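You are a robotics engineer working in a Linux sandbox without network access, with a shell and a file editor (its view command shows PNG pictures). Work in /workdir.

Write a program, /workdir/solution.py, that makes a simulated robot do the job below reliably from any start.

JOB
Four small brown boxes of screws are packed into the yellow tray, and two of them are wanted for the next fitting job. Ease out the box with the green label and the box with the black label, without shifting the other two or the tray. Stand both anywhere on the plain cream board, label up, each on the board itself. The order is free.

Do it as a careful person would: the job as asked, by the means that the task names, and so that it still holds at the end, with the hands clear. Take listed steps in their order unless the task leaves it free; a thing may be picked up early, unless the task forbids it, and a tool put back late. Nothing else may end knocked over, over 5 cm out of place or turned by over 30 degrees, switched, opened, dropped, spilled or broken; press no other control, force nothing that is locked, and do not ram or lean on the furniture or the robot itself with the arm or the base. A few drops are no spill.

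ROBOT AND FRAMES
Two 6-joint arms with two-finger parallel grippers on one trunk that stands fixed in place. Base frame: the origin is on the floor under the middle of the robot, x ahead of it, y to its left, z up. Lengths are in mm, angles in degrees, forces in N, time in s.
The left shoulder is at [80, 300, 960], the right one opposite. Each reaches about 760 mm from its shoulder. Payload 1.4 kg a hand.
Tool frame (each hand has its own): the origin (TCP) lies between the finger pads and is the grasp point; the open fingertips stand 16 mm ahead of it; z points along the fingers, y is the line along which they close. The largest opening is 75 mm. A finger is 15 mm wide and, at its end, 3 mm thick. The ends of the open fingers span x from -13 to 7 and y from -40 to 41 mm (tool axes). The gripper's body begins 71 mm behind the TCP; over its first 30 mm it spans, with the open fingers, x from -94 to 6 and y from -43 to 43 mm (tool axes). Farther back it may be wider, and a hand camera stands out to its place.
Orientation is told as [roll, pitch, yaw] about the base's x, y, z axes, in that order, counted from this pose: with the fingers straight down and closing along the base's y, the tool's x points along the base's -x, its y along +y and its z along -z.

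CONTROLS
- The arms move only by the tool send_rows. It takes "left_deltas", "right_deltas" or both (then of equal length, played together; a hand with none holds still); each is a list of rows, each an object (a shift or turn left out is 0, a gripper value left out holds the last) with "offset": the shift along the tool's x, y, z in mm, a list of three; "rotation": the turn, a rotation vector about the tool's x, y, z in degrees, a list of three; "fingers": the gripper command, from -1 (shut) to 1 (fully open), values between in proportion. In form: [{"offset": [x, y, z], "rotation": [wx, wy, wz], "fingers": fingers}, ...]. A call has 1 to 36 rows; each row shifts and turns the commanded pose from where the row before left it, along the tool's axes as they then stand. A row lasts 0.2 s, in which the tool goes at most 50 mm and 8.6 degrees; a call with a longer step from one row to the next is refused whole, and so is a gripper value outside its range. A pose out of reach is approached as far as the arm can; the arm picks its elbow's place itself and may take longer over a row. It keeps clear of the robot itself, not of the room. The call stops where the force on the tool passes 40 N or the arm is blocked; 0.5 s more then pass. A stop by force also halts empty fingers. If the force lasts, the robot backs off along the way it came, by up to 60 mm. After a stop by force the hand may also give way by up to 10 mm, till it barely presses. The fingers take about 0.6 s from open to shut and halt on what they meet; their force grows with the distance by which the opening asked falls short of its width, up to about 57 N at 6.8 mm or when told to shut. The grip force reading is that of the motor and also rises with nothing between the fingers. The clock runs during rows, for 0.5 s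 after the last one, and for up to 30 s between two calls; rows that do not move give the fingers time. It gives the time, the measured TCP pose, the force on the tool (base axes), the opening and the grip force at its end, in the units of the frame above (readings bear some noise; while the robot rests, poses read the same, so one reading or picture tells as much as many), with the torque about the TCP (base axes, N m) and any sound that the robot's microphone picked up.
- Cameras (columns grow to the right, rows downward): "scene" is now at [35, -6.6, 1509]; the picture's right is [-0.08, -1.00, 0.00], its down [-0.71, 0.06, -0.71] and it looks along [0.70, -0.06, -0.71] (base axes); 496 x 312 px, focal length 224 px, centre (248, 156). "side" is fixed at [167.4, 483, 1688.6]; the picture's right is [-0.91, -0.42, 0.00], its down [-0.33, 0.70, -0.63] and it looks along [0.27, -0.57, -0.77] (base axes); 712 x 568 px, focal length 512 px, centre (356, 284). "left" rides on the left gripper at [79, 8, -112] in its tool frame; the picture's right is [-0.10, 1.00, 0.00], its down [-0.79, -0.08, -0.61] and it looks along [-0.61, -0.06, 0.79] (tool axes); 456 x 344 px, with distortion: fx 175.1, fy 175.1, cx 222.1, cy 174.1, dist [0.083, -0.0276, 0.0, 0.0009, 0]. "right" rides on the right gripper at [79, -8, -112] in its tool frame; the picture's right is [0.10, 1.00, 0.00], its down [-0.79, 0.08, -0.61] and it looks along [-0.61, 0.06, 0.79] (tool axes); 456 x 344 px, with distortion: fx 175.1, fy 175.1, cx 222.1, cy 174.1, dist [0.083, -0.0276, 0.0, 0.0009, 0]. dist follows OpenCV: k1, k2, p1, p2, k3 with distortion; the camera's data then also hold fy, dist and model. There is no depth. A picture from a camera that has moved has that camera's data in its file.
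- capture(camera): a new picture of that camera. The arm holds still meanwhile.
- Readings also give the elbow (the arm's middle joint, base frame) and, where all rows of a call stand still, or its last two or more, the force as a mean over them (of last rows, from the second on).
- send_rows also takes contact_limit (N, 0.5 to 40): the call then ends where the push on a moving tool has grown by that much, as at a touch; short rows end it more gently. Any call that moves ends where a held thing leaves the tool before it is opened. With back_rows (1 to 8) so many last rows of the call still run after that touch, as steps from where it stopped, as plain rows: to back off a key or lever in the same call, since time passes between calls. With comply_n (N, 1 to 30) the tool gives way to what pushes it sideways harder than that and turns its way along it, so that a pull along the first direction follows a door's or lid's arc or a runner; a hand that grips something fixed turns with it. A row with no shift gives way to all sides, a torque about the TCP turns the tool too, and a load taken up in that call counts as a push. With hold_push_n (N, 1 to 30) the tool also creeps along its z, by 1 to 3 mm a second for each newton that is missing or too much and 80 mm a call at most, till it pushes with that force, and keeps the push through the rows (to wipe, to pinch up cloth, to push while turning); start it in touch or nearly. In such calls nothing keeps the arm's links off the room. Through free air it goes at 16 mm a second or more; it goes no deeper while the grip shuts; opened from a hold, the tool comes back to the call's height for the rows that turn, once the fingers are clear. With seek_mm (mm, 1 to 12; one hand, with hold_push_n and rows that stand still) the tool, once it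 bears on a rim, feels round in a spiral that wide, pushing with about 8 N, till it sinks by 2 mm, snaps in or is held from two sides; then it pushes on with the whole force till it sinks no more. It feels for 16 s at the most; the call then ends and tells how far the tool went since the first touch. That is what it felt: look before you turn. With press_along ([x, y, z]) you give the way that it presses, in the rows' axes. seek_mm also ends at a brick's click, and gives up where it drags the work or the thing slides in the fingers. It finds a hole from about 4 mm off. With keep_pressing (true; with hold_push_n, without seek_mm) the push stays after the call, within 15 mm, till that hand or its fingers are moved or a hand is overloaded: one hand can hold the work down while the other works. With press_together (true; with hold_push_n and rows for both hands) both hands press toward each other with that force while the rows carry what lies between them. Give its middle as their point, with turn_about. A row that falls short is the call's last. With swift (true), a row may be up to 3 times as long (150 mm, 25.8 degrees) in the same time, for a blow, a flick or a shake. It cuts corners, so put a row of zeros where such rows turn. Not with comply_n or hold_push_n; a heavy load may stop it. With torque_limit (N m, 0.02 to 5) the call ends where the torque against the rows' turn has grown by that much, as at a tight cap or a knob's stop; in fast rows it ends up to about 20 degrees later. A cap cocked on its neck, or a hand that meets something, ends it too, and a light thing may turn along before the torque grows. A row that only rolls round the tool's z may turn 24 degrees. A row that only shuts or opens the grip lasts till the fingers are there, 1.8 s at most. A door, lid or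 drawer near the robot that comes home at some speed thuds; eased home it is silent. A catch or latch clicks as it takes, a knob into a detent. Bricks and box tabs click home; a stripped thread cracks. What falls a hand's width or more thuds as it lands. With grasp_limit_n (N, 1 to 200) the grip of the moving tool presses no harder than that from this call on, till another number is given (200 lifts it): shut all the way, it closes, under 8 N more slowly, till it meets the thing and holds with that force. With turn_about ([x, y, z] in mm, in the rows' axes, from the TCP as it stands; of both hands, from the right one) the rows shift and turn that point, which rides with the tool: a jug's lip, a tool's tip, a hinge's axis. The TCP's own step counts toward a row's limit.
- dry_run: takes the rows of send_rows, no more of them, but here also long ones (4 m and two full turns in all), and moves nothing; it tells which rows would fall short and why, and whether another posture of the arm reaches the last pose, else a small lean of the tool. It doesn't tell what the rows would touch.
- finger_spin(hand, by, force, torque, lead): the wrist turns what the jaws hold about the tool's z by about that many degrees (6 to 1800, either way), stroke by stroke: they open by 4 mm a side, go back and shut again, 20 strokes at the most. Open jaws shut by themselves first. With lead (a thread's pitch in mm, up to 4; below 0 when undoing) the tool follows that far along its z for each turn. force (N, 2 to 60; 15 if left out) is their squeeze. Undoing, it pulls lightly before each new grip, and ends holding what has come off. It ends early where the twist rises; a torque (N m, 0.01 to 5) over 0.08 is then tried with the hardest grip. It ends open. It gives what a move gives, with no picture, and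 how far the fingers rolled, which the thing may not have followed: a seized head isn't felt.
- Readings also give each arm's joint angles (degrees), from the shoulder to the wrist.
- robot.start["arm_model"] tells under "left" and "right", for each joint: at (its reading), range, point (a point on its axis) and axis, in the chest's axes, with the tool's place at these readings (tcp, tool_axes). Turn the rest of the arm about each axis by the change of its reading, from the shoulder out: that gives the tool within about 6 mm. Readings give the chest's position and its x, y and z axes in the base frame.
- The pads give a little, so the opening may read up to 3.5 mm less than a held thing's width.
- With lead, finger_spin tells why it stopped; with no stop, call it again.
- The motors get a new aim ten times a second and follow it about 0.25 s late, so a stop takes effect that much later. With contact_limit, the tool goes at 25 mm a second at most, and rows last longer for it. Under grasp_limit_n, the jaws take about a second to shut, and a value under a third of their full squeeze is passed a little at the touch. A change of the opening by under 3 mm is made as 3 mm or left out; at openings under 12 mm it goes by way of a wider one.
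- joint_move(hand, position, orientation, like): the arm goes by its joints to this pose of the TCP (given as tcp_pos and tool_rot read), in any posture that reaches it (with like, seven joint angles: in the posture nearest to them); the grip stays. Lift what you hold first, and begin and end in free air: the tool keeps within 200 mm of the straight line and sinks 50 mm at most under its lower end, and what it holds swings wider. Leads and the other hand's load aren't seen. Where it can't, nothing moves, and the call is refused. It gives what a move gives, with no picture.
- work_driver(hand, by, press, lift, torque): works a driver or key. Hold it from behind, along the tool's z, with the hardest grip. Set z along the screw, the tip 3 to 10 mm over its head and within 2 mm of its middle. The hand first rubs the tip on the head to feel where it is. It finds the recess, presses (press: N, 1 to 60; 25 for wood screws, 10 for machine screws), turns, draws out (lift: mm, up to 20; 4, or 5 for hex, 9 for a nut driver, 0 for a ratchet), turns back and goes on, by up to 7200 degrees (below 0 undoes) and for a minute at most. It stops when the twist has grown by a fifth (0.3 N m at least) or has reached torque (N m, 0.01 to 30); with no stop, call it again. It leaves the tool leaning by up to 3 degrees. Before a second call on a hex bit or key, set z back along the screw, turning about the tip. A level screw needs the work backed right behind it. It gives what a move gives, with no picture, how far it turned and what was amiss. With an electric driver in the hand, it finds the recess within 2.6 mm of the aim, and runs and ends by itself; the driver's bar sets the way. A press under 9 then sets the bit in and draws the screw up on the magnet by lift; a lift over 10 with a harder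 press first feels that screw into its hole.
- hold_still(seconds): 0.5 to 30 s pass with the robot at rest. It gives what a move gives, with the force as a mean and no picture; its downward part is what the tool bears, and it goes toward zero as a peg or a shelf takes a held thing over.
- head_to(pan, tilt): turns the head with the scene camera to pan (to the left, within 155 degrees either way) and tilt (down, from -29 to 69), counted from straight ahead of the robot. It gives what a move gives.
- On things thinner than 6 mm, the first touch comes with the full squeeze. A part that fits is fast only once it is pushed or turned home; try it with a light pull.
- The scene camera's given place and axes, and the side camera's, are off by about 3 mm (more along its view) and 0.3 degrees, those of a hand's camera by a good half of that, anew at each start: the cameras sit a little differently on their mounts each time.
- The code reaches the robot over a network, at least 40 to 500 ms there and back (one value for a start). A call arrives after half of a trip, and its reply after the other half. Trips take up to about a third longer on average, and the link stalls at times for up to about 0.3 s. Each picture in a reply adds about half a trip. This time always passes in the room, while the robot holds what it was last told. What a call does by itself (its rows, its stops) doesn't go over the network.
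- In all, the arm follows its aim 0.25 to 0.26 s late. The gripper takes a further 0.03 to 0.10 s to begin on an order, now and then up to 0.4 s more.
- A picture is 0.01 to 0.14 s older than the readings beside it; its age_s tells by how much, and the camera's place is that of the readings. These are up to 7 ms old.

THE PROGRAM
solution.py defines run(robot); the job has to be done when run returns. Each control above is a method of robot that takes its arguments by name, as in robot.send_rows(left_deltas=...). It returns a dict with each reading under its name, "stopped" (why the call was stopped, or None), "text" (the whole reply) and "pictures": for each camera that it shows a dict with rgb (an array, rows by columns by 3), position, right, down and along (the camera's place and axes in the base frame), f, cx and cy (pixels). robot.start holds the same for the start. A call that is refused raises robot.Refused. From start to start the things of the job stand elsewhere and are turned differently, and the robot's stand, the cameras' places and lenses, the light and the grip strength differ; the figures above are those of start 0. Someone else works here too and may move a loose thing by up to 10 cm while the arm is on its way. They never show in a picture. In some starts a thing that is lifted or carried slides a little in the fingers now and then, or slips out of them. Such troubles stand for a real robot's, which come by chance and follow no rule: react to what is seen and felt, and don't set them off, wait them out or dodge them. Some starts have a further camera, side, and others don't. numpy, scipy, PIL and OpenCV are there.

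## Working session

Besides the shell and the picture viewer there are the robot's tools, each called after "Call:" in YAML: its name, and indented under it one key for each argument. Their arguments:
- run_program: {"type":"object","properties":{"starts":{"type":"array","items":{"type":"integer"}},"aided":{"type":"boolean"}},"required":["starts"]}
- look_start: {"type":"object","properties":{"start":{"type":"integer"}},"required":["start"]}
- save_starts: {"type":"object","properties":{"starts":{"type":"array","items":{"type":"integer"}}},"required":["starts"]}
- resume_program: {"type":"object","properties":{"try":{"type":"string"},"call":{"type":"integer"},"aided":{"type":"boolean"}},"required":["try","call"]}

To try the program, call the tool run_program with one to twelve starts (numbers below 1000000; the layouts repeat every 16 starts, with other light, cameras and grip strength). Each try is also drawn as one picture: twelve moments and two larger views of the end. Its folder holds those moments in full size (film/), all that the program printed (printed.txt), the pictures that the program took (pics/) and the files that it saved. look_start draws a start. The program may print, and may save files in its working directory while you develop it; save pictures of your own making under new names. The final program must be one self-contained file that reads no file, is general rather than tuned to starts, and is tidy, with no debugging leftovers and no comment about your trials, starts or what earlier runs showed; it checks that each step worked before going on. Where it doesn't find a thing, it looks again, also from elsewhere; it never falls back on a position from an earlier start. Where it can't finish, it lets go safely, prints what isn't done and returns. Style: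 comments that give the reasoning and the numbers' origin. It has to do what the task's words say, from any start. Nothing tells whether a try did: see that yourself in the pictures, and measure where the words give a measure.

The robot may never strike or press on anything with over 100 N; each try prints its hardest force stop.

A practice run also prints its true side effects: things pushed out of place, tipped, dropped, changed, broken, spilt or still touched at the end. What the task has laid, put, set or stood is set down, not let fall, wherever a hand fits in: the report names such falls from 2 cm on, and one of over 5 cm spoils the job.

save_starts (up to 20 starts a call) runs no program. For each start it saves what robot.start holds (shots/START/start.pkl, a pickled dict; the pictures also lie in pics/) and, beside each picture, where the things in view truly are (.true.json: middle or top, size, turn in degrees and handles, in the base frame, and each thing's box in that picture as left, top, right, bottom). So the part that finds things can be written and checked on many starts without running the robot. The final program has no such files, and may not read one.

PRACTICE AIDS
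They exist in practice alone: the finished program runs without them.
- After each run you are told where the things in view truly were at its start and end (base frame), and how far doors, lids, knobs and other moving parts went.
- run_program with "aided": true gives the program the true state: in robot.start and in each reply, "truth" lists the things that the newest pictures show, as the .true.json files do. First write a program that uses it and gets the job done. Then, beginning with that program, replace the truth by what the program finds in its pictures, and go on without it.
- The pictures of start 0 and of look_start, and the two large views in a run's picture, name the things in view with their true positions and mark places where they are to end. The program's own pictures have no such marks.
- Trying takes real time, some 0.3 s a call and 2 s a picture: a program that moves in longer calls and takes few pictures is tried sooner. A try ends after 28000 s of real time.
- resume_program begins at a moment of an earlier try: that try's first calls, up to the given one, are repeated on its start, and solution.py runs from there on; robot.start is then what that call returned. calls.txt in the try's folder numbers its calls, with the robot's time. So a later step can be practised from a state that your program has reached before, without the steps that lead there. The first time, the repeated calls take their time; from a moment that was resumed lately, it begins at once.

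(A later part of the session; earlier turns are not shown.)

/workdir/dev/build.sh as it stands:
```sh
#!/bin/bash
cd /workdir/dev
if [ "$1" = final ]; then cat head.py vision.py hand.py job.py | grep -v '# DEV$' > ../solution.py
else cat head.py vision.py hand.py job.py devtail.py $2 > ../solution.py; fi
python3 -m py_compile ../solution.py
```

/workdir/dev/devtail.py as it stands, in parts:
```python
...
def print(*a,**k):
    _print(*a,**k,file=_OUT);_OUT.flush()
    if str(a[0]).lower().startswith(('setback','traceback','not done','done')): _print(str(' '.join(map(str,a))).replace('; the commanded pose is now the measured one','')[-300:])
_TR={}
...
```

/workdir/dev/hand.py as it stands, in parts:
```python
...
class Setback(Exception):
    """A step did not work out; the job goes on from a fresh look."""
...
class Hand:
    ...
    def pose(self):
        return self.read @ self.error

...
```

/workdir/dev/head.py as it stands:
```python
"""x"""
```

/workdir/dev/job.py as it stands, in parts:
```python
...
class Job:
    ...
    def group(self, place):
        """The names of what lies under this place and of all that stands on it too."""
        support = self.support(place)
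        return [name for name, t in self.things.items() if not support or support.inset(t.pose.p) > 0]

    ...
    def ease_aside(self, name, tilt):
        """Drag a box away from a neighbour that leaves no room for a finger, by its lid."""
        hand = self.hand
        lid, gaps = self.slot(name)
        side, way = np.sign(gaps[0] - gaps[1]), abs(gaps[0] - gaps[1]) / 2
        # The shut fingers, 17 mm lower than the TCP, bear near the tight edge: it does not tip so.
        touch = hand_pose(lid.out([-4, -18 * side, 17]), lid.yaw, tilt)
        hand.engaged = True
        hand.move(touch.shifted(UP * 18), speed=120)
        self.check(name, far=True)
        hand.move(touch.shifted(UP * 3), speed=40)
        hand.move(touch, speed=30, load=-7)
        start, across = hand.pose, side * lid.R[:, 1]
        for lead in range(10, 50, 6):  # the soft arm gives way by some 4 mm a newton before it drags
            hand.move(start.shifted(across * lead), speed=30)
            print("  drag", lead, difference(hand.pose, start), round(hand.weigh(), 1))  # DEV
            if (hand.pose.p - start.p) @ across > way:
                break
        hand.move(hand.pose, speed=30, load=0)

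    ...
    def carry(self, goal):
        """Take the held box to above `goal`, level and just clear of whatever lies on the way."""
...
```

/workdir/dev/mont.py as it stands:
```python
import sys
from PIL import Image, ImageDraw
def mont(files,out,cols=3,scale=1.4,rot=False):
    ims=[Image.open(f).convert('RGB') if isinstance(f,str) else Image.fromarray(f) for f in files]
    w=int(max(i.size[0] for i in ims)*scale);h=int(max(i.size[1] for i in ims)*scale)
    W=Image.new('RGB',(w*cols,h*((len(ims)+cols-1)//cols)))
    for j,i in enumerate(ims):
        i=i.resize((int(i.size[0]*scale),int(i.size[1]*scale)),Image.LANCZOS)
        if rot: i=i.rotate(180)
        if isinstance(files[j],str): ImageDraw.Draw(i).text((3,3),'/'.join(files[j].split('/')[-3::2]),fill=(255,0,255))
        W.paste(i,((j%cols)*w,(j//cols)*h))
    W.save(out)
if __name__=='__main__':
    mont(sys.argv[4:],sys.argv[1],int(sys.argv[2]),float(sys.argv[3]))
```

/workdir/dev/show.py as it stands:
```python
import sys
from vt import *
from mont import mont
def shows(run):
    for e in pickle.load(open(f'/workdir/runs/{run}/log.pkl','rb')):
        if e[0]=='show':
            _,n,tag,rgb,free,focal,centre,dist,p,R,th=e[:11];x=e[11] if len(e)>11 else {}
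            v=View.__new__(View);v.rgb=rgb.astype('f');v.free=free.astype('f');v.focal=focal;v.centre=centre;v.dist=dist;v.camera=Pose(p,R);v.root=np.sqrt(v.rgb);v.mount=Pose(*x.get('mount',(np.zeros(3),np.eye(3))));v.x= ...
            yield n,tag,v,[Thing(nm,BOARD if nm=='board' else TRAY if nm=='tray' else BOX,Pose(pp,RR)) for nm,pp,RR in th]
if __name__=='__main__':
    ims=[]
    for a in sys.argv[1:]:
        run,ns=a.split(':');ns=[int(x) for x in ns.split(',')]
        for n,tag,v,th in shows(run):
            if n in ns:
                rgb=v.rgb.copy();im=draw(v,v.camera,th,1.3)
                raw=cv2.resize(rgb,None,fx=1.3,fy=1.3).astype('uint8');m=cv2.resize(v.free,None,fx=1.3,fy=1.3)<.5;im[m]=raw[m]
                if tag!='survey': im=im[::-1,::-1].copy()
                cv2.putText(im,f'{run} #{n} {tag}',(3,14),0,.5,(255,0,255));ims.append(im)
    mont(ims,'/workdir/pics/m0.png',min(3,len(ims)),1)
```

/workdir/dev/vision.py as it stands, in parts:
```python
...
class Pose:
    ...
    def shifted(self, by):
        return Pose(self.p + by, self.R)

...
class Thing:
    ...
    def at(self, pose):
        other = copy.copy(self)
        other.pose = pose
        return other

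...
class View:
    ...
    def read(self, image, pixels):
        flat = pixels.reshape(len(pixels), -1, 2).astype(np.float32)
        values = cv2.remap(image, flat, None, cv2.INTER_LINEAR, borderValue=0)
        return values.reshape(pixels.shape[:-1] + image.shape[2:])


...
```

Call:
resume_program:
  try: "010_start17"
  call: 74
  aided: true

```text
start 17: the program ran to its end; ended at 228 s after 77 calls; force stops 0; side effects: none; picture: runs/011_start17/film.png
truly, at the start (base frame, mm): box of three and a half by sixteen screws middle [480.0, -223.0, 930.0], turned 180.0 degrees; cream panel offcut middle [425.0, 113.0, 909.0], turned 177.0 degrees; box of five by seventy screws middle [480.0, -297.0, 930.0], turned 180.0 degrees; box of four by thirty screws middle [480.0, -371.0, 930.0], turned 180.0 degrees; dowelled frame middle [420.0, -721.0, 915.0], turned -90.0 degrees; parts tray middle [480.0, -260.0, 917.0], turned 90.0 degrees; abrasives drawer middle [539.0, 386.0, 782.0], slid to 0.0 (shut 0.0, open 336.0); hinge borer middle [610.0, 500.0, 1089.0], turned -90.0 degrees; open-ended spanner middle [535.0, -671.0, 902.0], turned -86.0 degrees; hinge borer bit middle [648.0, 500.0, 1015.0], turned to 0.0 degrees (shut 0.0, open 360.0); hinge borer switch middle [697.0, 355.0, 968.0], turned to -8.0 degrees (shut -8.0, open 8.0); box of four by forty screws middle [480.0, -149.0, 930.0], turned -180.0 degrees; hinge borer head middle [675.0, 500.0, 1117.0], slid to -0.0 (shut 0.0, open 69.0); frame stile middle [420.0, -834.0, 915.0], slid to 0.0 (shut 0.0, open 12.0)
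truly, at the end (base frame, mm): box of three and a half by sixteen screws middle [411.0, 120.0, 945.0], turned -145.0 degrees; cream panel offcut middle [425.0, 113.0, 909.0], turned 177.0 degrees; box of five by seventy screws middle [415.0, 14.0, 945.0], turned -154.0 degrees; box of four by thirty screws middle [480.0, -371.0, 930.0], turned -180.0 degrees; dowelled frame middle [420.0, -721.0, 915.0], turned -90.0 degrees; parts tray middle [480.0, -260.0, 917.0], turned 90.0 degrees; open-ended spanner middle [535.0, -671.0, 902.0], turned -86.0 degrees; borer clamp arm middle [580.0, 677.0, 1014.0], turned to 84.4 degrees (shut -2.0, open 87.0); hinge borer middle [610.0, 500.0, 1089.0], turned -90.0 degrees; abrasives drawer middle [539.0, 386.0, 782.0], slid to 0.0 (shut 0.0, open 336.0); hinge borer bit middle [648.0, 500.0, 1015.0], turned to 0.0 degrees (shut 0.0, open 360.0); box of four by forty screws middle [480.0, -148.0, 930.0], turned -179.0 degrees; borer toggle clamp middle [580.0, 716.0, 1008.0], turned to 85.0 degrees (shut 0.0, open 85.0); frame stile middle [420.0, -834.0, 915.0], slid to 0.0 (shut 0.0, open 12.0); hinge borer head middle [675.0, 500.0, 1117.0], slid to -0.0 (shut 0.0, open 69.0); worktop joint middle [660.0, -627.0, 919.0], turned -90.0 degrees
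truly, parts that move: abrasives drawer slides from 0 (shut) to 336 (open) mm: 0 at the start, 0 to 0 on the way, 0 at the end; hinge borer bit turns from 0 (shut) to 360 (open) degrees: 0 at the start, 0 to 0 on the way, 0 at the end; hinge borer switch turns from -8 (shut) to 8 (open) degrees: -8 at the start, -8 to -8 on the way, -8 at the end; hinge borer head slides from 0 (shut) to 69 (open) mm: -0 at the start, -0 to -0 on the way, -0 at the end; frame stile slides from 0 (shut) to 12 (open) mm: 0 at the start, 0 to 0 on the way, 0 at the end; borer clamp arm turns from -2 (shut) to 87 (open) degrees: 84.4 at the start, 84.4 to 84.4 on the way, 84.4 at the end; edging drawer slides from 0 (shut) to 336 (open) mm: 0 at the start, 0 to 0 on the way, 0 at the end; disc sander switch turns from -8 (shut) to 8 (open) degrees: -8 at the start, -8 to -8 on the way, -8 at the end
Setback: stopped in row 9 (right hand): the held thing left the tool
Done: both boxes stand on the board.
```

```bash
cd /workdir/dev; cut -c1-200 ../runs/011_start17/dev.txt | head -110
```

```text
   TRUTH green [410.0, 120.0, 945.0] -145 0
   TRUTH board [425.0, 113.0, 909.0] 177 0
   TRUTH black [463.0, -212.0, 930.0] -180 0
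   TRUTH blue [480.0, -371.0, 930.0] -180 0
   TRUTH tray [480.0, -260.0, 917.0] 90 0
   TRUTH purple [480.0, -148.0, 930.0] -179 0
  slab tray 0.94 0.97 [ 484.7 -263.5  917.5] [ 488. -264.  918.]
  slab board 0.9 1.0 [426.8 112.9 909. ] [425.5 112.7 918. ]
 #1 survey  tray:0.97/37[ 485. -263.  918.]-1 board:1.00/31[427. 113. 909.]-2 green:0.96/26[413. 120. 946.]35 purple:0.96/26[ 483. -149.  930.]1 blue:0.98/22[ 485. -376.  930.]-1 black:1.00/22[ 466. -
  plan black (38, 30, 20, 30)
[6] t=121.5 r 10 rows [407.1, -217.9, 1037.1] [0.1, -26.7, -0.9] F [-3.3, -3.2, -1.5] gap 0.0 41.5 
CAL [ 0.   0.2 -2.5] 0.39 0.5
  register ['purple', 'black'] [-1.7 -5.1 -1.2  0.1 -0.2  0.3] 0.5
 #2 far err [ 3.5 -2.5  0.4] [ 0.5  1.  -3. ] step [ 2.5  2.6 -1.4  0.5  1.2 -2.6] tray:0.83/68 purple:0.97/28 blue:0.99/36 black:1.00/24
  gaps [ 3.2 30. ]
[8] t=124.9 r 5 rows [456.4, -195.2, 990.2] [-1.7, -38.8, 4.3] F [1.6, -0.3, 2.8] gap 0.0 41.5 
 #3 far err [ 3.5 -4.5 -0.4] [ 1.7  1.4 -2.6] step [ 0.1 -2.2 -1.6  0.6  0.4  0.3] tray:0.82/25 purple:0.93/36 blue:0.82/37 black:0.86/37
[10] t=127.3 r 3 rows [457.2, -193.9, 975.8] [-2.5, -38.5, 4.7] F [1.1, 0.2, 4.7] gap 0.0 42.3 
[11] t=129.7 r 9 rows [455.8, -192.7, 974.5] [-3.3, -39.2, 4.9] F [1.9, -0.3, 8.8] gap 0.0 41.5 
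[12] t=130.9 r 3 rows [456.4, -196.5, 974.4] [-1.5, -39.6, 4.5] F [1.9, 2.6, 7.4] gap 0.0 41.9 
  drag 10 [ 0.7 -3.7 -0.2  1.4 -0.3  0.7] -6.7
[13] t=132.3 r 4 rows [456.1, -198.0, 974.3] [-0.4, -39.9, 4.3] F [-2.4, 1.8, 3.6] gap 0.0 41.9 
  drag 16 [ 0.4 -5.2 -0.3  2.3 -0.5  1.2] -8.3
[14] t=133.8 r 4 rows [456.3, -199.1, 974.6] [1.1, -39.6, 4.1] F [-0.9, 2.6, 2.8] gap 0.0 41.5 
  drag 22 [ 0.7 -6.2 -0.2  3.4 -0.1  2. ] -8.3
[15] t=135.5 r 5 rows [455.4, -202.3, 974.3] [1.9, -39.7, 4.0] F [6.6, 4.5, 6.9] gap 0.0 41.7 
   TRUTH black [463.0, -214.0, 930.0] -180 0
  drag 28 [-0.2 -9.4 -0.5  4.  -0.2  2.4] -9.1
[16] t=137.3 r 6 rows [454.9, -208.8, 974.7] [2.1, -39.3, 3.8] F [2.7, 4.4, 4.2] gap 0.0 41.7 
   TRUTH black [463.0, -219.0, 930.0] -180 0
  drag 34 [ -0.7 -15.9  -0.1   4.2   0.2   2.3] -8.1
[17] t=139.7 r 9 rows [455.7, -213.5, 976.4] [1.6, -39.3, 3.8] F [1.1, 1.0, -0.4] gap 0.0 41.3 
[18] t=141.9 r 8 rows [375.0, -218.7, 1045.6] [1.1, -39.1, 4.3] F [2.1, -0.3, 1.4] gap 0.0 41.8 
[19] t=144.5 r 10 rows [247.3, -465.5, 1041.7] [-0.9, -15.7, -31.7] F [0.0, 2.5, -1.9] gap 0.0 42.1 
  slab tray 0.94 0.97 [ 486.2 -262.7  917.5] [ 488. -264.  918.]
  slab board 0.9 1.0 [426.9 112.8 909. ] [425.5 112.7 918. ]
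 #4 survey  tray:0.97/36[ 486. -263.  918.]0 board:1.00/31[427. 113. 909.]-2 green:0.96/26[413. 120. 946.]35 blue:1.00/22[ 485. -376.  930.]-2 purple:0.94/26[ 483. -150.  930.]1 black:1.00/24[ 466. -2
  plan black (38, 30, 20, 30)
[22] t=154.0 r 10 rows [401.8, -216.9, 1037.6] [-1.8, -27.9, 3.6] F [-4.2, -2.7, -3.3] gap 0.0 41.6 
  register ['purple', 'black'] [-2.3  2.4  1.5 -0.  -0.2  0. ] 0.2
 #5 far err [ 2.3 -1.2 -0.6] [ 0.4  0.1 -3.1] step [-3.7  1.   0.7 -0.8 -1.  -0.2] tray:0.95/65 blue:0.88/37 purple:0.90/30 black:0.88/24
  gaps [ 9.2 30. ]
[24] t=157.4 r 5 rows [456.6, -220.8, 993.3] [-1.1, -37.6, 4.1] F [-1.7, 0.1, 1.4] gap 68.0 0.1 
 #6 far err [ 3.2 -3.  -0.2] [ 1.9  1.4 -2. ] step [ 0.8 -1.9  0.1  1.   1.2  1. ] tray:0.63/19 blue:0.92/46 purple:0.90/34 black:0.92/41
  miss 36 [-2.5 -0.8 -0.9] [1.  1.8 1. ] 67.6
[26] t=159.8 r 3 rows [457.3, -220.7, 979.3] [-2.9, -38.9, 4.3] F [5.4, 1.0, 1.6] gap 68.0 0.1 
 #7 look err [ 3.4 -5.1 -0.9] [ 1.9  1.5 -2.1] step [ 0.2 -2.1 -0.9 -0.   0.1 -0.2] tray:0.82/21 blue:0.88/45 purple:0.94/31 black:0.90/39
  miss 23 [-1.6 -2.8 -2.5] [-0.3  0.5 -0. ] 67.6
[28] t=161.0 r 2 rows [457.7, -219.5, 979.6] [-2.9, -39.0, 4.4] F [-0.5, -0.5, -1.1] gap 68.0 0.0 
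 #8 look err [ 3.4 -4.9 -1.1] [ 2.   1.5 -2.1] step [-0.   0.2 -0.2  0.  -0.  -0. ] tray:0.75/21 blue:0.93/46 purple:0.94/31 black:0.90/40
  miss 23 [-1.5 -1.5 -2.3] [-0.3  0.4  0.1] 67.6
[30] t=162.4 r 3 rows [456.3, -218.3, 966.5] [-2.6, -39.1, 4.0] F [-0.4, -0.8, 2.6] gap 68.0 0.0 
 #9 look err [ 3.  -4.7 -0.1] [ 2.   1.2 -2.1] step [-0.4  0.2  1.   0.  -0.3  0. ] tray:1.00/18 blue:0.96/42 purple:0.93/28 black:0.96/37
  miss 8 [-2.9 -0.4  0.5] [0. 0. 0.] 67.6
[32] t=163.8 r 3 rows [457.6, -217.5, 953.4] [-2.8, -38.6, 4.1] F [-0.7, -0.5, 2.0] gap 63.0 0.1 
 #10 look err [ 3.1 -4.7 -0.5] [ 2.1  0.5 -1.9] step [ 0.1  0.  -0.4  0.1 -0.7  0.2] tray:1.00/23 blue:1.00/35 purple:0.90/25 black:0.77/35
  miss None [-1.5 -0.5 -2.2] [-0.1 -0.3  0.1] 63.0
[34] t=165.2 r 2 rows [457.6, -217.4, 953.4] [-2.8, -38.7, 4.2] F [-0.1, 0.0, 2.0] gap 59.4 21.0 
 #11 look err [ 3.1 -4.4 -0.6] [ 2.1  0.4 -1.8] step [ 0.1  0.3 -0.1 -0.  -0.1  0.1] tray:1.00/23 blue:1.00/35 purple:0.90/26 black:0.96/34
  held [ 9.4  0.4 21.2] [   0.4 -141.6   -0. ]
[36] t=167.3 r 5 rows [456.9, -218.2, 955.0] [-2.8, -38.4, 4.0] F [-1.1, -0.6, -6.3] gap 59.4 21.0 
   TRUTH black [461.0, -219.0, 931.0] -180 0
  lift miss [-0.7 -0.8  1.4 -0.   0.3 -0.1] load 2.5 2.3
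[37] t=168.5 r 3 rows [455.6, -217.9, 955.8] [-3.2, -38.1, 4.3] F [0.7, -1.0, -7.0] gap 59.4 21.3 
   TRUTH black [460.0, -219.0, 931.0] -180 1
  lift miss [-2.  -0.5  2.2 -0.4  0.5 -0.1] load 4.0 4.5
[38] t=169.9 r 4 rows [457.9, -218.3, 958.3] [-2.5, -38.6, 4.0] F [6.6, 3.5, -6.1] gap 59.4 21.2 
   TRUTH black [461.0, -217.0, 933.0] -179 0
  lift miss [ 0.3 -0.9  4.7  0.2  0.1  0.1] load 5.5 6.6
[39] t=171.1 r 3 rows [459.7, -218.0, 959.9] [-2.6, -39.2, 4.0] F [1.1, 0.9, -5.9] gap 59.4 20.9 
   TRUTH black [463.0, -217.0, 935.0] -179 0
  lift miss [ 2.1 -0.6  6.3  0.2 -0.5 -0. ] load 7.0 7.2
[40] t=173.8 r 9 rows [477.6, -214.5, 1056.1] [-1.9, -45.7, 3.0] F [-2.5, -0.5, -1.6] gap 39.5 0.0 STOP stopped in row 9 (right hand): the held thing left the tool; the commanded pose is now the measu
   TRUTH black [464.0, -218.0, 930.0] -179 0
Setback: stopped in row 9 (right hand): the held thing left the tool; the commanded pose is now the measured one
[41] t=175.0 r 2 rows [477.6, -214.7, 1056.2] [-1.9, -45.7, 3.0] F [-0.7, -0.6, -0.4] gap 65.5 0.0 
[42] t=177.2 r 8 rows [397.5, -215.1, 1127.0] [-2.2, -45.8, 3.5] F [0.8, 0.4, -1.4] gap 65.5 0.2 
[43] t=180.0 r 10 rows [249.7, -466.8, 1042.6] [-1.3, -15.0, -32.1] F [2.9, -0.3, 1.1] gap 13.4 0.1 
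  slab tray 0.94 0.98 [ 484.3 -263.4  917.5] [ 488. -264.  918.]
  slab board 0.9 0.98 [426.9 113.6 909. ] [425.5 112.7 918. ]
 #12 survey  tray:0.98/37[ 484. -263.  918.]-1 board:0.98/31[427. 114. 909.]-2 green:0.96/26[413. 120. 946.]35 blue:1.00/23[ 485. -376.  930.]-2 purple:0.94/26[ 483. -150.  930.]1 black:0.96/23[ 468. 
  plan black (38, 30, 20, 30)
[46] t=189.4 r 10 rows [407.5, -217.3, 1040.5] [-2.3, -27.2, 3.5] F [-4.1, -1.9, -1.2] gap 0.0 41.9 
  register ['purple', 'black'] [-0.  -0.1  0.  -0.1 -0.  -0. ] 0.1
 #13 far err [ 1.4  0.4 -0.8] [ 0.1 -0.1 -3.2] step [-1.5  5.   0.4 -1.6 -0.4 -1.1] tray:0.91/63 blue:0.81/37 purple:0.85/29 black:0.90/26
  gaps [ 8.2 30. ]
[48] t=192.6 r 4 rows [462.4, -220.1, 994.2] [-0.9, -38.0, 3.5] F [-1.5, 1.1, 2.4] gap 67.2 0.0 
 #14 far err [ 4.2 -1.9  0.1] [ 1.6  1.3 -1.9] step [ 2.7 -2.3  0.6  0.9  1.3  1.2] tray:1.00/13 blue:0.76/45 purple:0.93/37 black:0.85/43
  miss 36 [ 1.4 -0.7  0.8] [0.9 1.2 0.2] 67.1
[50] t=194.9 r 3 rows [460.4, -219.5, 980.0] [-2.3, -39.2, 4.0] F [6.7, -0.3, 2.9] gap 67.2 0.1 
 #15 look err [ 4.5 -4.2 -0.5] [ 1.8  1.2 -2. ] step [ 0.3 -2.3 -0.8  0.2 -0.1 -0.1] tray:0.69/13 blue:0.88/44 purple:0.89/33 black:0.89/40
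  miss 23 [-0.5 -2.4 -1.4] [ 0.1 -0.  -0.1] 67.1
[52] t=196.1 r 2 rows [460.5, -217.6, 981.7] [-2.7, -39.1, 4.5] F [-5.0, -2.7, -1.7] gap 67.2 0.0 
 #16 look err [ 4.7 -4.2 -0.3] [ 1.7  1.1 -2. ] step [ 0.1 -0.1  0.2 -0.1 -0.1 -0. ] tray:1.00/11 blue:0.86/45 purple:0.92/32 black:0.88/41
  miss 23 [-0.6 -0.3  0.8] [-0.4 -0.1  0.1] 67.1
[54] t=197.5 r 3 rows [460.3, -217.7, 964.9] [-2.0, -38.7, 3.9] F [-0.1, -0.9, 1.8] gap 66.9 0.0 
 #17 look err [ 4.1 -2.2  0.2] [ 1.8  1.1 -1.8] step [-0.5  2.1  0.6  0.1 -0.1  0.3] tray:0.42/13 blue:0.92/37 purple:0.93/28 black:0.91/38
  miss 8 [-1.2  1.1 -0.8] [0.2 0.3 0.3] 67.1
[56] t=198.8 r 2 rows [461.4, -216.8, 958.2] [-2.4, -39.0, 4.0] F [4.4, 0.0, 3.1] gap 63.0 0.0 
 #18 look err [ 4.8 -3.6 -0.3] [ 1.7  1.2 -2.1] step [ 0.7 -1.4 -0.5 -0.   0.2 -0.3] tray:0.42/13 blue:0.91/36 purple:0.95/29 black:0.94/36
  miss None [ 0.6 -1.  -1.6] [-0.1  0.2 -0.1] 63.0
[58] t=200.2 r 2 rows [461.5, -217.0, 957.7] [-2.4, -38.9, 4.0] F [0.2, -1.2, 0.6] gap 59.4 21.5 
 #19 look err [ 4.6 -3.2 -0.1] [ 1.7  1.3 -2. ] step [-0.2  0.4  0.2  0.   0.1  0.1] tray:0.42/13 blue:0.94/35 purple:0.95/29 black:0.96/35
  held [13.7  0.6 23.9] [  -0.1 -142.3    0.1]
[60] t=202.2 r 5 rows [459.7, -217.3, 959.4] [-2.5, -38.4, 4.1] F [-2.9, -1.2, -6.6] gap 59.4 21.0 
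   TRUTH black [461.0, -219.0, 931.0] -180 1
  lift miss [-1.6 -0.5  1.5 -0.1  0.5  0.1] load 2.5 2.8
[61] t=203.6 r 4 rows [459.5, -217.4, 960.3] [-2.6, -38.3, 4.1] F [-1.9, -1.0, -8.4] gap 59.4 20.7 
  lift miss [-1.8 -0.6  2.4 -0.2  0.6 -0. ] load 4.0 5.7
[62] t=205.0 r 4 rows [461.9, -216.3, 961.8] [-2.0, -39.1, 3.7] F [2.6, 0.5, -6.3] gap 59.4 21.3 
```

```bash
cd /workdir/dev; python3 - <<'E'
s=open('job.py').read()
def rep(a,b,n=1):
    global s
    assert s.count(a)==n,(s.count(a),a)
    s=s.replace(a,b)
rep('''        side, way = np.sign(gaps[0] - gaps[1]), abs(gaps[0] - gaps[1]) / 2
''','''        # The fingers go some 7 mm before the box follows: the joints have play, and the tips give.
        side, way = np.sign(gaps[0] - gaps[1]), min(abs(gaps[0] - gaps[1]) / 2, 10) + 7
''')
rep("for lead in range(10, 50, 6):  # the soft arm gives way by some 4 mm a newton before it drags","for lead in range(14, 50, 4):  # the soft arm lags by up to 25 mm behind such a pull")
open('job.py','w').write(s)
E
for s in 4 5 6 7 8; do grep -h -m2 -E "TRUTH (tray|board)" ../runs/009_start$s/dev.txt | tr '\n' ' '; echo; done
cat > x_fault.py <<'E'
_Job=Job
class Job(_Job):
    def __init__(s,r):
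        super().__init__(r)
        c=tuple(round(x) for x in _TR['board']['centre'][:2]); s.mode=_MODES.get(c); s.n=0; print('Setback: MODE',s.mode,c)
        if s.mode=='wind': globals()['ROUNDS']=2
    def grip(s,name,tilt):
        super().grip(name,tilt)
        if s.mode=='board' :
            for n in s.group(s.things['board'].pose): s.things[n]=s.things[n].at(s.things[n].pose.shifted(np.array([(-30,55,0),(10,-45,0)][s.n%2])))
            s.n+=1
    def vantages(s):
        if s.mode=='hand' and s.n==0:
            s.n=1
            return itertools.islice(super().vantages(),4 if 'side' in s.robot.start['pictures'] else 3,None)
        return super().vantages()
    def free_spot(s):
        if s.mode=='back' and s.n==0:
            s.n=1; return None
        return super().free_spot()
    def set_down(s,spot):
        if s.mode=='wind' and s.n<2:
            s.n+=1; s.carry(spot); raise Setback('forced')
        return super().set_down(spot)
    def survey(s,keep=()):
        super().survey(keep)
        if s.mode=='tray' and s.n<2:
            for n in s.group(s.things['tray'].pose): s.things[n]=s.things[n].at(s.things[n].pose.shifted(np.array([(-40,70,0),(10,-25,0)][s.n])))
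            s.n+=1
E
```

```text
   TRUTH board [531.0, 99.0, 909.0] -179 0    TRUTH tray [530.0, -260.0, 917.0] 90 0 
   TRUTH board [488.0, 210.0, 909.0] -3 0    TRUTH tray [530.0, -160.0, 917.0] 90 0 
   TRUTH board [451.0, 157.0, 909.0] -180 0    TRUTH tray [480.0, -210.0, 917.0] 90 0 
   TRUTH board [530.0, 158.0, 909.0] -175 0    TRUTH tray [530.0, -210.0, 917.0] 90 0 
   TRUTH board [512.0, 106.0, 909.0] -174 0    TRUTH tray [530.0, -260.0, 917.0] 90 0 
```

```bash
cd /workdir/dev; echo "_MODES={(531,99):'board',(488,210):'hand',(451,157):'back',(530,158):'wind',(512,106):'tray'}" >> x_fault.py; ./build.sh dev x_fault.py
```

```text
(no output)
```

Call:
run_program:
  starts: [4,5,6,7,8]
  aided: true

```text
start 4: the program ran to its end; ended at 247 s after 105 calls; force stops 0; side effects: none; picture: runs/012_start4/film.png
truly, at the start (base frame, mm): box of three and a half by sixteen screws middle [530.0, -223.0, 930.0], turned 180.0 degrees; cream panel offcut middle [531.0, 99.0, 909.0], turned -179.0 degrees; box of five by seventy screws middle [530.0, -297.0, 930.0], turned 180.0 degrees; parts tray middle [530.0, -260.0, 917.0], turned 90.0 degrees; box of four by thirty screws middle [530.0, -371.0, 930.0], turned 180.0 degrees; box of four by forty screws middle [530.0, -149.0, 930.0], turned -180.0 degrees; abrasives drawer middle [589.0, 386.0, 782.0], slid to 0.0 (shut 0.0, open 336.0); edging drawer middle [589.0, -147.0, 782.0], slid to 0.0 (shut 0.0, open 336.0); hinge borer middle [660.0, 500.0, 1089.0], turned -90.0 degrees; dowelled frame middle [470.0, -721.0, 915.0], turned -90.0 degrees; disc sander switch middle [657.0, -30.0, 917.0], turned to -8.0 degrees (shut -8.0, open 8.0)
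truly, at the end (base frame, mm): box of three and a half by sixteen screws middle [513.0, 104.0, 945.0], turned -134.0 degrees; cream panel offcut middle [531.0, 99.0, 909.0], turned -179.0 degrees; box of five by seventy screws middle [530.0, -297.0, 930.0], turned 180.0 degrees; dowelled frame middle [470.0, -721.0, 915.0], turned -90.0 degrees; box of four by thirty screws middle [530.0, -371.0, 930.0], turned 180.0 degrees; parts tray middle [530.0, -260.0, 917.0], turned 90.0 degrees; borer clamp arm middle [630.0, 677.0, 1014.0], turned to 84.4 degrees (shut -2.0, open 87.0); abrasives drawer middle [589.0, 386.0, 782.0], slid to 0.0 (shut 0.0, open 336.0); open-ended spanner middle [585.0, -671.0, 902.0], turned -86.0 degrees; frame stile middle [470.0, -834.0, 915.0], slid to 0.0 (shut 0.0, open 12.0); hinge borer middle [660.0, 500.0, 1089.0], turned -90.0 degrees; hinge borer bit middle [698.0, 500.0, 1015.0], turned to 0.0 degrees (shut 0.0, open 360.0)
truly, parts that move: abrasives drawer slides from 0 (shut) to 336 (open) mm: 0 at the start, 0 to 0 on the way, 0 at the end; edging drawer slides from 0 (shut) to 336 (open) mm: 0 at the start, 0 to 0 on the way, 0 at the end; disc sander switch turns from -8 (shut) to 8 (open) degrees: -8 at the start, -8 to -8 on the way, -8 at the end; borer clamp arm turns from -2 (shut) to 87 (open) degrees: 84.4 at the start, 84.4 to 84.4 on the way, 84.4 at the end; edging iron dial turns from 0 (shut) to 120 (open) degrees: 0 at the start, 0 to 0 on the way, 0 at the end; disc sander disc turns from 0 (shut) to 360 (open) degrees: -0 at the start, -0 to -0 on the way, -0 at the end; worktop bolt nut turns from 0 (shut) to 1080 (open) degrees: -0 at the start, -0 to -0 on the way, -0 at the end; hinge borer switch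 turns from -8 (shut) to 8 (open) degrees: -8 at the start, -8 to -8 on the way, -8 at the end
Setback: MODE board (531, 99)
Setback: the boxes are no longer where they were seen
Setback: the boxes are no longer where they were seen
Setback: the boxes are no longer where they were seen
Setback: the boxes are no longer where they were seen
Setback: the boxes are no longer where they were seen
Setback: the boxes are no longer where they were seen
Setback: the boxes are no longer where they were seen
Setback: the boxes are no longer where they were seen
Setback: the boxes are no longer where they were seen
Setback: the boxes are no longer where they were seen
Setback: the boxes are no longer where they were seen
Setback: the boxes are no longer where they were seen
Setback: the boxes are no longer where they were seen
Not done: the box with the black label was not seen standing on the board.

start 5: the program ran to its end; ended at 330 s after 97 calls; force stops 0; side effects: none; picture: runs/012_start5/film.png
truly, at the start (base frame, mm): box of three and a half by sixteen screws middle [530.0, -123.0, 930.0], turned 180.0 degrees; cream panel offcut middle [488.0, 210.0, 909.0], turned -3.0 degrees; box of five by seventy screws middle [530.0, -197.0, 930.0], turned 180.0 degrees; box of four by thirty screws middle [530.0, -271.0, 930.0], turned 180.0 degrees; parts tray middle [530.0, -160.0, 917.0], turned 90.0 degrees; box of four by forty screws middle [530.0, -49.0, 930.0], turned -180.0 degrees; dowelled frame middle [470.0, -621.0, 915.0], turned -90.0 degrees; abrasives drawer middle [589.0, 486.0, 782.0], slid to 0.0 (shut 0.0, open 336.0); open-ended spanner middle [585.0, -571.0, 902.0], turned -86.0 degrees; edging drawer middle [589.0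, -47.0, 782.0], slid to 0.0 (shut 0.0, open 336.0); disc sander switch middle [657.0, 70.0, 917.0], turned to -8.0 degrees (shut -8.0, open 8.0)
truly, at the end (base frame, mm): box of three and a half by sixteen screws middle [530.0, -123.0, 930.0], turned 180.0 degrees; cream panel offcut middle [488.0, 210.0, 909.0], turned -3.0 degrees; box of five by seventy screws middle [530.0, -197.0, 930.0], turned 180.0 degrees; dowelled frame middle [470.0, -621.0, 915.0], turned -90.0 degrees; frame stile middle [470.0, -734.0, 915.0], slid to 0.0 (shut 0.0, open 12.0)
truly, parts that move: abrasives drawer slides from 0 (shut) to 336 (open) mm: 0 at the start, 0 to 0 on the way, 0 at the end; edging drawer slides from 0 (shut) to 336 (open) mm: 0 at the start, 0 to 0 on the way, 0 at the end; disc sander switch turns from -8 (shut) to 8 (open) degrees: -8 at the start, -8 to -8 on the way, -8 at the end; frame stile slides from 0 (shut) to 12 (open) mm: 0 at the start, 0 to 0 on the way, 0 at the end; edging iron dial turns from 0 (shut) to 120 (open) degrees: 0 at the start, 0 to 0 on the way, 0 at the end; worktop joint second half slides from 0 (shut) to 8 (open) mm: -0 at the start, -0 to -0 on the way, -0 at the end
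Setback: MODE hand (488, 210)
Setback: not found: board
Setback: the hand's camera does not show the green label
Setback: the hand's camera does not show the green label
Setback: the hand's camera does not show the green label
Setback: the hand's camera does not show the green label
Setback: the hand's camera does not show the green label
Setback: the hand's camera does not show the green label
Setback: the hand's camera does not show the green label
Setback: the hand's camera does not show the green label
Setback: the hand's camera does not show the green label
Setback: the hand's camera does not show the green label
Setback: the hand's camera does not show the green label
Setback: the hand's camera does not show the green label
Setback: the hand's camera does not show the green label
Not done: the box with the green label was not seen standing on the board.
Not done: the box with the black label was not seen standing on the board.

start 6: the program ran to its end; ended at 152 s after 98 calls; force stops 0; side effects: none; picture: runs/012_start6/film.png
truly, at the start (base frame, mm): box of three and a half by sixteen screws middle [480.0, -173.0, 930.0], turned 180.0 degrees; cream panel offcut middle [451.0, 157.0, 909.0], turned -180.0 degrees; box of five by seventy screws middle [480.0, -247.0, 930.0], turned 180.0 degrees; box of four by thirty screws middle [480.0, -321.0, 930.0], turned 180.0 degrees; dowelled frame middle [420.0, -671.0, 915.0], turned -90.0 degrees; open-ended spanner middle [535.0, -621.0, 902.0], turned -86.0 degrees; parts tray middle [480.0, -210.0, 917.0], turned 90.0 degrees; abrasives drawer middle [539.0, 436.0, 782.0], slid to 0.0 (shut 0.0, open 336.0); frame stile middle [420.0, -784.0, 915.0], slid to 0.0 (shut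 0.0, open 12.0); hinge borer switch middle [697.0, 405.0, 968.0], turned to -8.0 degrees (shut -8.0, open 8.0); hinge borer middle [610.0, 550.0, 1089.0], turned -90.0 degrees; hinge borer bit middle [648.0, 550.0, 1015.0], turned to 0.0 degrees (shut 0.0, open 360.0); disc sander switch middle [607.0, 20.0, 917.0], turned to -8.0 degrees (shut -8.0, open 8.0); box of four by forty screws middle [480.0, -99.0, 930.0], turned -180.0 degrees; worktop bolt nut middle [660.0, -553.0, 928.0], turned to -0.0 degrees (shut 0.0, open 1080.0); worktop joint middle [660.0, -577.0, 919.0], turned -90.0 degrees
truly, at the end (base frame, mm): box of three and a half by sixteen screws middle [440.0, 162.0, 945.0], turned -129.0 degrees; cream panel offcut middle [451.0, 157.0, 909.0], turned -180.0 degrees; box of five by seventy screws middle [457.0, 53.0, 945.0], turned -153.0 degrees; box of four by thirty screws middle [480.0, -321.0, 930.0], turned 180.0 degrees; dowelled frame middle [420.0, -671.0, 915.0], turned -90.0 degrees; open-ended spanner middle [535.0, -621.0, 902.0], turned -86.0 degrees; parts tray middle [480.0, -210.0, 917.0], turned 90.0 degrees; frame stile middle [420.0, -784.0, 915.0], slid to 0.0 (shut 0.0, open 12.0); abrasives drawer middle [539.0, 436.0, 782.0], slid to 0.0 (shut 0.0, open 336.0); hinge borer middle [610.0, 550.0, 1089.0], turned -90.0 degrees; hinge borer bit middle [648.0, 550.0, 1015.0], turned to 0.0 degrees (shut 0.0, open 360.0); worktop bolt nut middle [660.0, -553.0, 928.0], turned to -0.0 degrees (shut 0.0, open 1080.0); worktop joint middle [660.0, -577.0, 919.0], turned -90.0 degrees; box of four by forty screws middle [481.0, -97.0, 930.0], turned 180.0 degrees; hinge borer head middle [675.0, 550.0, 1117.0], slid to -0.0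 (shut 0.0, open 69.0); worktop bolts drawer middle [539.0, -703.0, 782.0], slid to 0.0 (shut 0.0, open 336.0)
truly, parts that move: abrasives drawer slides from 0 (shut) to 336 (open) mm: 0 at the start, 0 to 0 on the way, 0 at the end; frame stile slides from 0 (shut) to 12 (open) mm: 0 at the start, 0 to 0 on the way, 0 at the end; hinge borer switch turns from -8 (shut) to 8 (open) degrees: -8 at the start, -8 to -8 on the way, -8 at the end; hinge borer bit turns from 0 (shut) to 360 (open) degrees: 0 at the start, 0 to 0 on the way, 0 at the end; disc sander switch turns from -8 (shut) to 8 (open) degrees: -8 at the start, -8 to -8 on the way, -8 at the end; worktop bolt nut turns from 0 (shut) to 1080 (open) degrees: -0 at the start, -0 to -0 on the way, -0 at the end; hinge borer head slides from 0 (shut) to 69 (open) mm: -0 at the start, -0 to -0 on the way, -0 at the end; borer toggle clamp turns from 0 (shut) to 85 (open) degrees: 85 at the start, 85 to 85 on the way, 85 at the end
Setback: MODE back (451, 157)
Done: both boxes stand on the board.

start 7: the program ran to its end; ended at 82 s after 40 calls; force stops 0; side effects: none; picture: runs/012_start7/film.png
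truly, at the start (base frame, mm): box of three and a half by sixteen screws middle [530.0, -173.0, 930.0], turned 180.0 degrees; cream panel offcut middle [530.0, 158.0, 909.0], turned -175.0 degrees; box of five by seventy screws middle [530.0, -247.0, 930.0], turned 180.0 degrees; box of four by thirty screws middle [530.0, -321.0, 930.0], turned 180.0 degrees; parts tray middle [530.0, -210.0, 917.0], turned 90.0 degrees; box of four by forty screws middle [530.0, -99.0, 930.0], turned -180.0 degrees; abrasives drawer middle [589.0, 436.0, 782.0], slid to 0.0 (shut 0.0, open 336.0); edging drawer middle [589.0, -97.0, 782.0], slid to 0.0 (shut 0.0, open 336.0); dowelled frame middle [470.0, -671.0, 915.0], turned -90.0 degrees; open-ended spanner middle [585.0, -621.0, 902.0], turned -86.0 degrees; hinge borer middle [660.0, 550.0, 1089.0], turned -90.0 degrees
truly, at the end (base frame, mm): box of three and a half by sixteen screws middle [527.0, -175.0, 930.0], turned 180.0 degrees; cream panel offcut middle [530.0, 158.0, 909.0], turned -175.0 degrees; box of five by seventy screws middle [531.0, -248.0, 930.0], turned -179.0 degrees; dowelled frame middle [470.0, -671.0, 915.0], turned -90.0 degrees; box of four by thirty screws middle [530.0, -321.0, 930.0], turned 180.0 degrees; open-ended spanner middle [585.0, -621.0, 902.0], turned -86.0 degrees; parts tray middle [530.0, -210.0, 917.0], turned 90.0 degrees; frame stile middle [470.0, -784.0, 915.0], slid to 0.0 (shut 0.0, open 12.0); abrasives drawer middle [589.0, 436.0, 782.0], slid to 0.0 (shut 0.0, open 336.0)
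truly, parts that move: abrasives drawer slides from 0 (shut) to 336 (open) mm: 0 at the start, 0 to 0 on the way, 0 at the end; edging drawer slides from 0 (shut) to 336 (open) mm: 0 at the start, 0 to 0 on the way, 0 at the end; frame stile slides from 0 (shut) to 12 (open) mm: 0 at the start, 0 to 0 on the way, 0 at the end; disc sander switch turns from -8 (shut) to 8 (open) degrees: -8 at the start, -8 to -8 on the way, -8 at the end; edging iron dial turns from 0 (shut) to 120 (open) degrees: 0 at the start, 0 to 0 on the way, 0 at the end; disc sander disc turns from 0 (shut) to 360 (open) degrees: -0 at the start, -0 to -0 on the way, -0 at the end; worktop bolt nut turns from 0 (shut) to 1080 (open) degrees: -0 at the start, -0 to -0 on the way, -0 at the end; hinge borer switch turns from -8 (shut) to 8 (open) degrees: -8 at the start, -8 to -8 on the way, -8 at the end
Setback: MODE wind (530, 158)
Setback: forced
Setback: forced
Not done: the box with the green label was not seen standing on the board.
Not done: the box with the black label was not seen standing on the board.

start 8: the program ran to its end; ended at 121 s after 79 calls; force stops 0; side effects: none; picture: runs/012_start8/film.png
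truly, at the start (base frame, mm): box of three and a half by sixteen screws middle [530.0, -223.0, 930.0], turned 180.0 degrees; cream panel offcut middle [512.0, 106.0, 909.0], turned -174.0 degrees; box of five by seventy screws middle [530.0, -297.0, 930.0], turned 180.0 degrees; parts tray middle [530.0, -260.0, 917.0], turned 90.0 degrees; box of four by thirty screws middle [530.0, -371.0, 930.0], turned 180.0 degrees; box of four by forty screws middle [530.0, -149.0, 930.0], turned -180.0 degrees; abrasives drawer middle [589.0, 386.0, 782.0], slid to 0.0 (shut 0.0, open 336.0); edging drawer middle [589.0, -147.0, 782.0], slid to 0.0 (shut 0.0, open 336.0); hinge borer middle [660.0, 500.0, 1089.0], turned -90.0 degrees; disc sander switch middle [657.0, -30.0, 917.0], turned to -8.0 degrees (shut -8.0, open 8.0); dowelled frame middle [470.0, -721.0, 915.0], turned -90.0 degrees
truly, at the end (base frame, mm): box of three and a half by sixteen screws middle [497.0, 101.0, 945.0], turned -139.0 degrees; cream panel offcut middle [512.0, 106.0, 909.0], turned -174.0 degrees; box of five by seventy screws middle [523.0, -4.0, 945.0], turned -162.0 degrees; box of four by thirty screws middle [530.0, -371.0, 930.0], turned 180.0 degrees; dowelled frame middle [470.0, -721.0, 915.0], turned -90.0 degrees; parts tray middle [530.0, -260.0, 917.0], turned 90.0 degrees; open-ended spanner middle [585.0, -671.0, 902.0], turned -86.0 degrees; borer clamp arm middle [630.0, 677.0, 1014.0], turned to 84.4 degrees (shut -2.0, open 87.0); abrasives drawer middle [589.0, 386.0, 782.0], slid to 0.0 (shut 0.0, open 336.0); box of four by forty screws middle [530.0, -149.0, 930.0], turned 180.0 degrees; hinge borer middle [660.0, 500.0, 1089.0], turned -90.0 degrees; hinge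 borer bit middle [698.0, 500.0, 1015.0], turned to 0.0 degrees (shut 0.0, open 360.0)
truly, parts that move: abrasives drawer slides from 0 (shut) to 336 (open) mm: 0 at the start, 0 to 0 on the way, 0 at the end; edging drawer slides from 0 (shut) to 336 (open) mm: 0 at the start, 0 to 0 on the way, 0 at the end; disc sander switch turns from -8 (shut) to 8 (open) degrees: -8 at the start, -8 to -8 on the way, -8 at the end; borer clamp arm turns from -2 (shut) to 87 (open) degrees: 84.4 at the start, 84.4 to 84.4 on the way, 84.4 at the end; hinge borer bit turns from 0 (shut) to 360 (open) degrees: 0 at the start, 0 to 0 on the way, 0 at the end; frame stile slides from 0 (shut) to 12 (open) mm: 0 at the start, 0 to 0 on the way, 0 at the end; disc sander disc turns from 0 (shut) to 360 (open) degrees: -0 at the start, -0 to -0 on the way, -0 at the end; edging iron dial turns from 0 (shut) to 120 (open) degrees: 0 at the start, 0 to 0 on the way, 0 at the end
Setback: MODE tray (512, 106)
Setback: the boxes are no longer where they were seen
Done: both boxes stand on the board.
```

```bash
cd /workdir/dev; cut -c1-190 ../runs/012_start4/dev.txt | sed -n 42,72p; echo ======; cut -c1-230 ../runs/012_start5/dev.txt | sed -n 7,36p; python3 show.py 012_start4:11,13 012_start5:1,2
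```

```text
   TRUTH green [536.0, -221.0, 943.0] -180 2
  lift miss [ 6.3  1.3 14.1  0.4 -2.3  0. ] load 4.0 2.5
[21] t=39.9 r 8 rows [525.0, -223.7, 1030.4] [2.5, -49.9, -1.4] F [-0.6, -0.2, -5.0] gap 58.7 21.4 
   TRUTH green [530.0, -222.0, 1008.0] -180 0
  lift miss [ 0.4  0.7 78.7  0.2 -0.3  0.1] load 1.6
 #9 held  green:0.90/29
  held [12.3 -0.  19.2] [   0.5 -130.3   -0.2]
 #10 look err [ 9.5  2.7 -1.6] [-1.5  1.2 -0.7] step [ 1.9 -0.5 -1.9  0.   1.3 -0. ] tray:0.56/12 blue:0.93/31 purple:0.87/42 black:0.91/43
  spot [494.5 146.4 945.5] 45 reserve 33
[23] t=45.0 r 19 rows [482.2, 131.9, 991.4] [2.3, -50.2, 44.7] F [-1.6, -1.4, -1.7] gap 58.7 20.8 
   TRUTH green [487.0, 136.0, 964.0] -134 1
 #11 held  green:0.95/30
  held [12.4 -0.  19. ] [   0.5 -130.3   -0.2]
 #12 far err [-20.7  16.4  -2.1] [0.2 0.4 1.3] step [-25.4   7.6  -0.5   2.1   0.6   1.9] board:0.91/29
  box miss [-28.9   7.2  22.3   1.6   1.1   2. ] aside 31.5 tol 12 weigh 1.8
[25] t=47.5 r 5 rows [507.8, 123.1, 991.8] [-0.4, -49.2, 44.6] F [-10.4, -9.5, -6.6] gap 58.7 21.2 
   TRUTH green [511.0, 129.0, 965.0] -136 3
 #13 held  green:0.89/30
  held [12.3 -0.  19.2] [   0.5 -130.3   -0.2]
 #14 look err [-22.6  30.8  -2.1] [-0.6  0.3  0.8] step [-2.5 13.8  0.7 -0.8 -0.1 -0.5] board:1.00/29
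  box miss [-4.7 11.6 22.9 -1.1  0.5 -0.8] aside 13.2 tol 12 weigh 1.4
[27] t=49.7 r 5 rows [509.3, 116.7, 975.0] [1.8, -51.3, 44.4] F [9.0, 9.1, 2.4] gap 58.7 21.4 
   TRUTH green [512.0, 124.0, 948.0] -134 3
 #15 held  green:0.91/31
  held [12.3 -0.1 19.9] [   0.5 -130.3   -0.2]
 #16 look err [-23.1  38.5  -3.4] [-1.5  0.4  0.5] step [ 0.3  8.2 -2.4 -0.9  0.2 -0.3] board:1.00/27
  box miss [-3.2 13.9  3.7  0.4  0.2  0.5] aside 14.7 tol 12 weigh 1.7
[29] t=51.7 r 4 rows [510.5, 101.2, 982.2] [1.6, -49.3, 44.1] F [-1.1, -1.9, -5.4] gap 58.7 21.5 
   TRUTH green [514.0, 107.0, 954.0] -134 1
   TRUTH green [514.0, 107.0, 956.0] -134 1
 #17 held  green:0.94/32
======
Setback: MODE hand (488, 210)
[1] t=3.2 l 12 rows [248.7, 467.9, 1038.8] [0.0, -14.8, 34.9] F [-0.9, -2.5, -0.6] gap 0.0 37.1 
[2] t=6.5 r 12 rows [249.8, -470.1, 1039.2] [-0.3, -15.0, -35.0] F [-1.4, 3.4, -3.4] gap 0.0 39.6 
[10] t=16.7 l 13 rows [315.5, 328.4, 1061.6] [1.1, -8.2, 19.2] F [-4.3, -0.4, -3.5] gap 0.0 36.9 
[12] t=20.2 l 9 rows [138.1, 582.4, 983.0] [-18.0, -29.3, 60.5] F [1.5, -3.9, -1.4] gap 0.0 37.4 
  slab board 0.72 0.8 [478.7 209.2 909. ] [474.4 212.8 918. ]
[13] t=26.8 r 13 rows [315.3, -328.8, 1062.5] [-1.3, -8.4, -19.4] F [-4.0, 0.0, -3.8] gap 0.0 39.8 
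[15] t=30.2 r 9 rows [141.9, -586.9, 986.8] [18.0, -29.4, -60.4] F [2.2, 4.2, -4.1] gap 0.0 40.2 
  slab tray 0.77 0.78 [ 536.  -148.1  917.5] [ 539.3 -146.2  918. ]
 #1 survey  tray:0.78/37[ 536. -148.  918.]-2 green:1.00/26[ 532. -127.  930.]-2 purple:0.91/26[535. -52. 930.]-2 black:0.98/26[ 528. -201.  930.]-2 blue:1.00/15[ 525. -274.  930.]-3
Setback: not found: board
[16] t=38.1 l 11 rows [136.9, 585.4, 983.9] [-18.2, -29.3, 60.8] F [-0.8, 1.4, -1.1] gap 0.0 37.3 
[17] t=41.3 r 11 rows [138.3, -588.4, 985.1] [17.7, -29.9, -60.6] F [-1.7, 0.8, -2.9] gap 0.0 40.2 
  slab tray 0.96 0.84 [ 539.5 -167.   917.5] [ 544. -168.  918.]
  slab board 0.93 0.99 [496.2 207.7 909. ] [498.3 210.7 918. ]
 #2 survey  tray:0.84/37[ 539. -167.  918.]-0 board:0.99/37[496. 208. 909.]-3 blue:1.00/23[ 536. -277.  930.]-1 green:0.92/26[ 536. -128.  930.]-1 purple:1.00/26[537. -54. 930.]-1 black:0.98/26[ 536. -203.  930.]-1
  plan green (54, 12, 10, 22)
[20] t=55.5 r 21 rows [443.2, -333.5, 1090.3] [4.5, -49.2, -22.4] F [-6.6, -0.3, -6.2] gap 0.0 39.7 
CAL [ 0.   0.2 -1. ] 0.5 0.5
Setback: the hand's camera does not show the green label
[22] t=59.9 l 11 rows [137.1, 587.1, 983.6] [-18.1, -29.3, 60.9] F [-1.8, 1.0, -2.5] gap 0.0 37.4 
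[23] t=63.5 r 13 rows [140.0, -589.1, 988.3] [17.6, -30.4, -60.4] F [2.6, 4.7, -2.6] gap 0.0 40.1 
  slab tray 0.96 0.93 [ 536.9 -164.2  917.5] [ 544. -168.  918.]
  slab board 0.93 0.99 [496.2 207.6 909. ] [498.3 210.7 918. ]
 #3 survey  tray:0.93/32[ 537. -164.  918.]-1 board:0.99/37[496. 208. 909.]-3 blue:1.00/23[ 536. -277.  930.]-1 green:0.92/26[ 536. -128.  930.]-1 purple:1.00/26[537. -54. 930.]-1 black:0.98/26[ 536. -203.  930.]-1
  plan green (54, 12, 10, 22)
[26] t=77.5 r 21 rows [443.1, -332.9, 1091.3] [4.6, -49.1, -22.4] F [-3.0, -1.0, -4.4] gap 0.0 40.4 
Setback: the hand's camera does not show the green label
[28] t=81.9 l 11 rows [136.1, 587.5, 984.5] [-18.2, -29.7, 60.6] F [-1.3, 0.6, -1.6] gap 0.0 37.3 
[29] t=85.5 r 13 rows [139.7, -588.6, 989.7] [17.8, -30.6, -60.5] F [1.2, 2.9, -2.7] gap 0.0 40.6 
```

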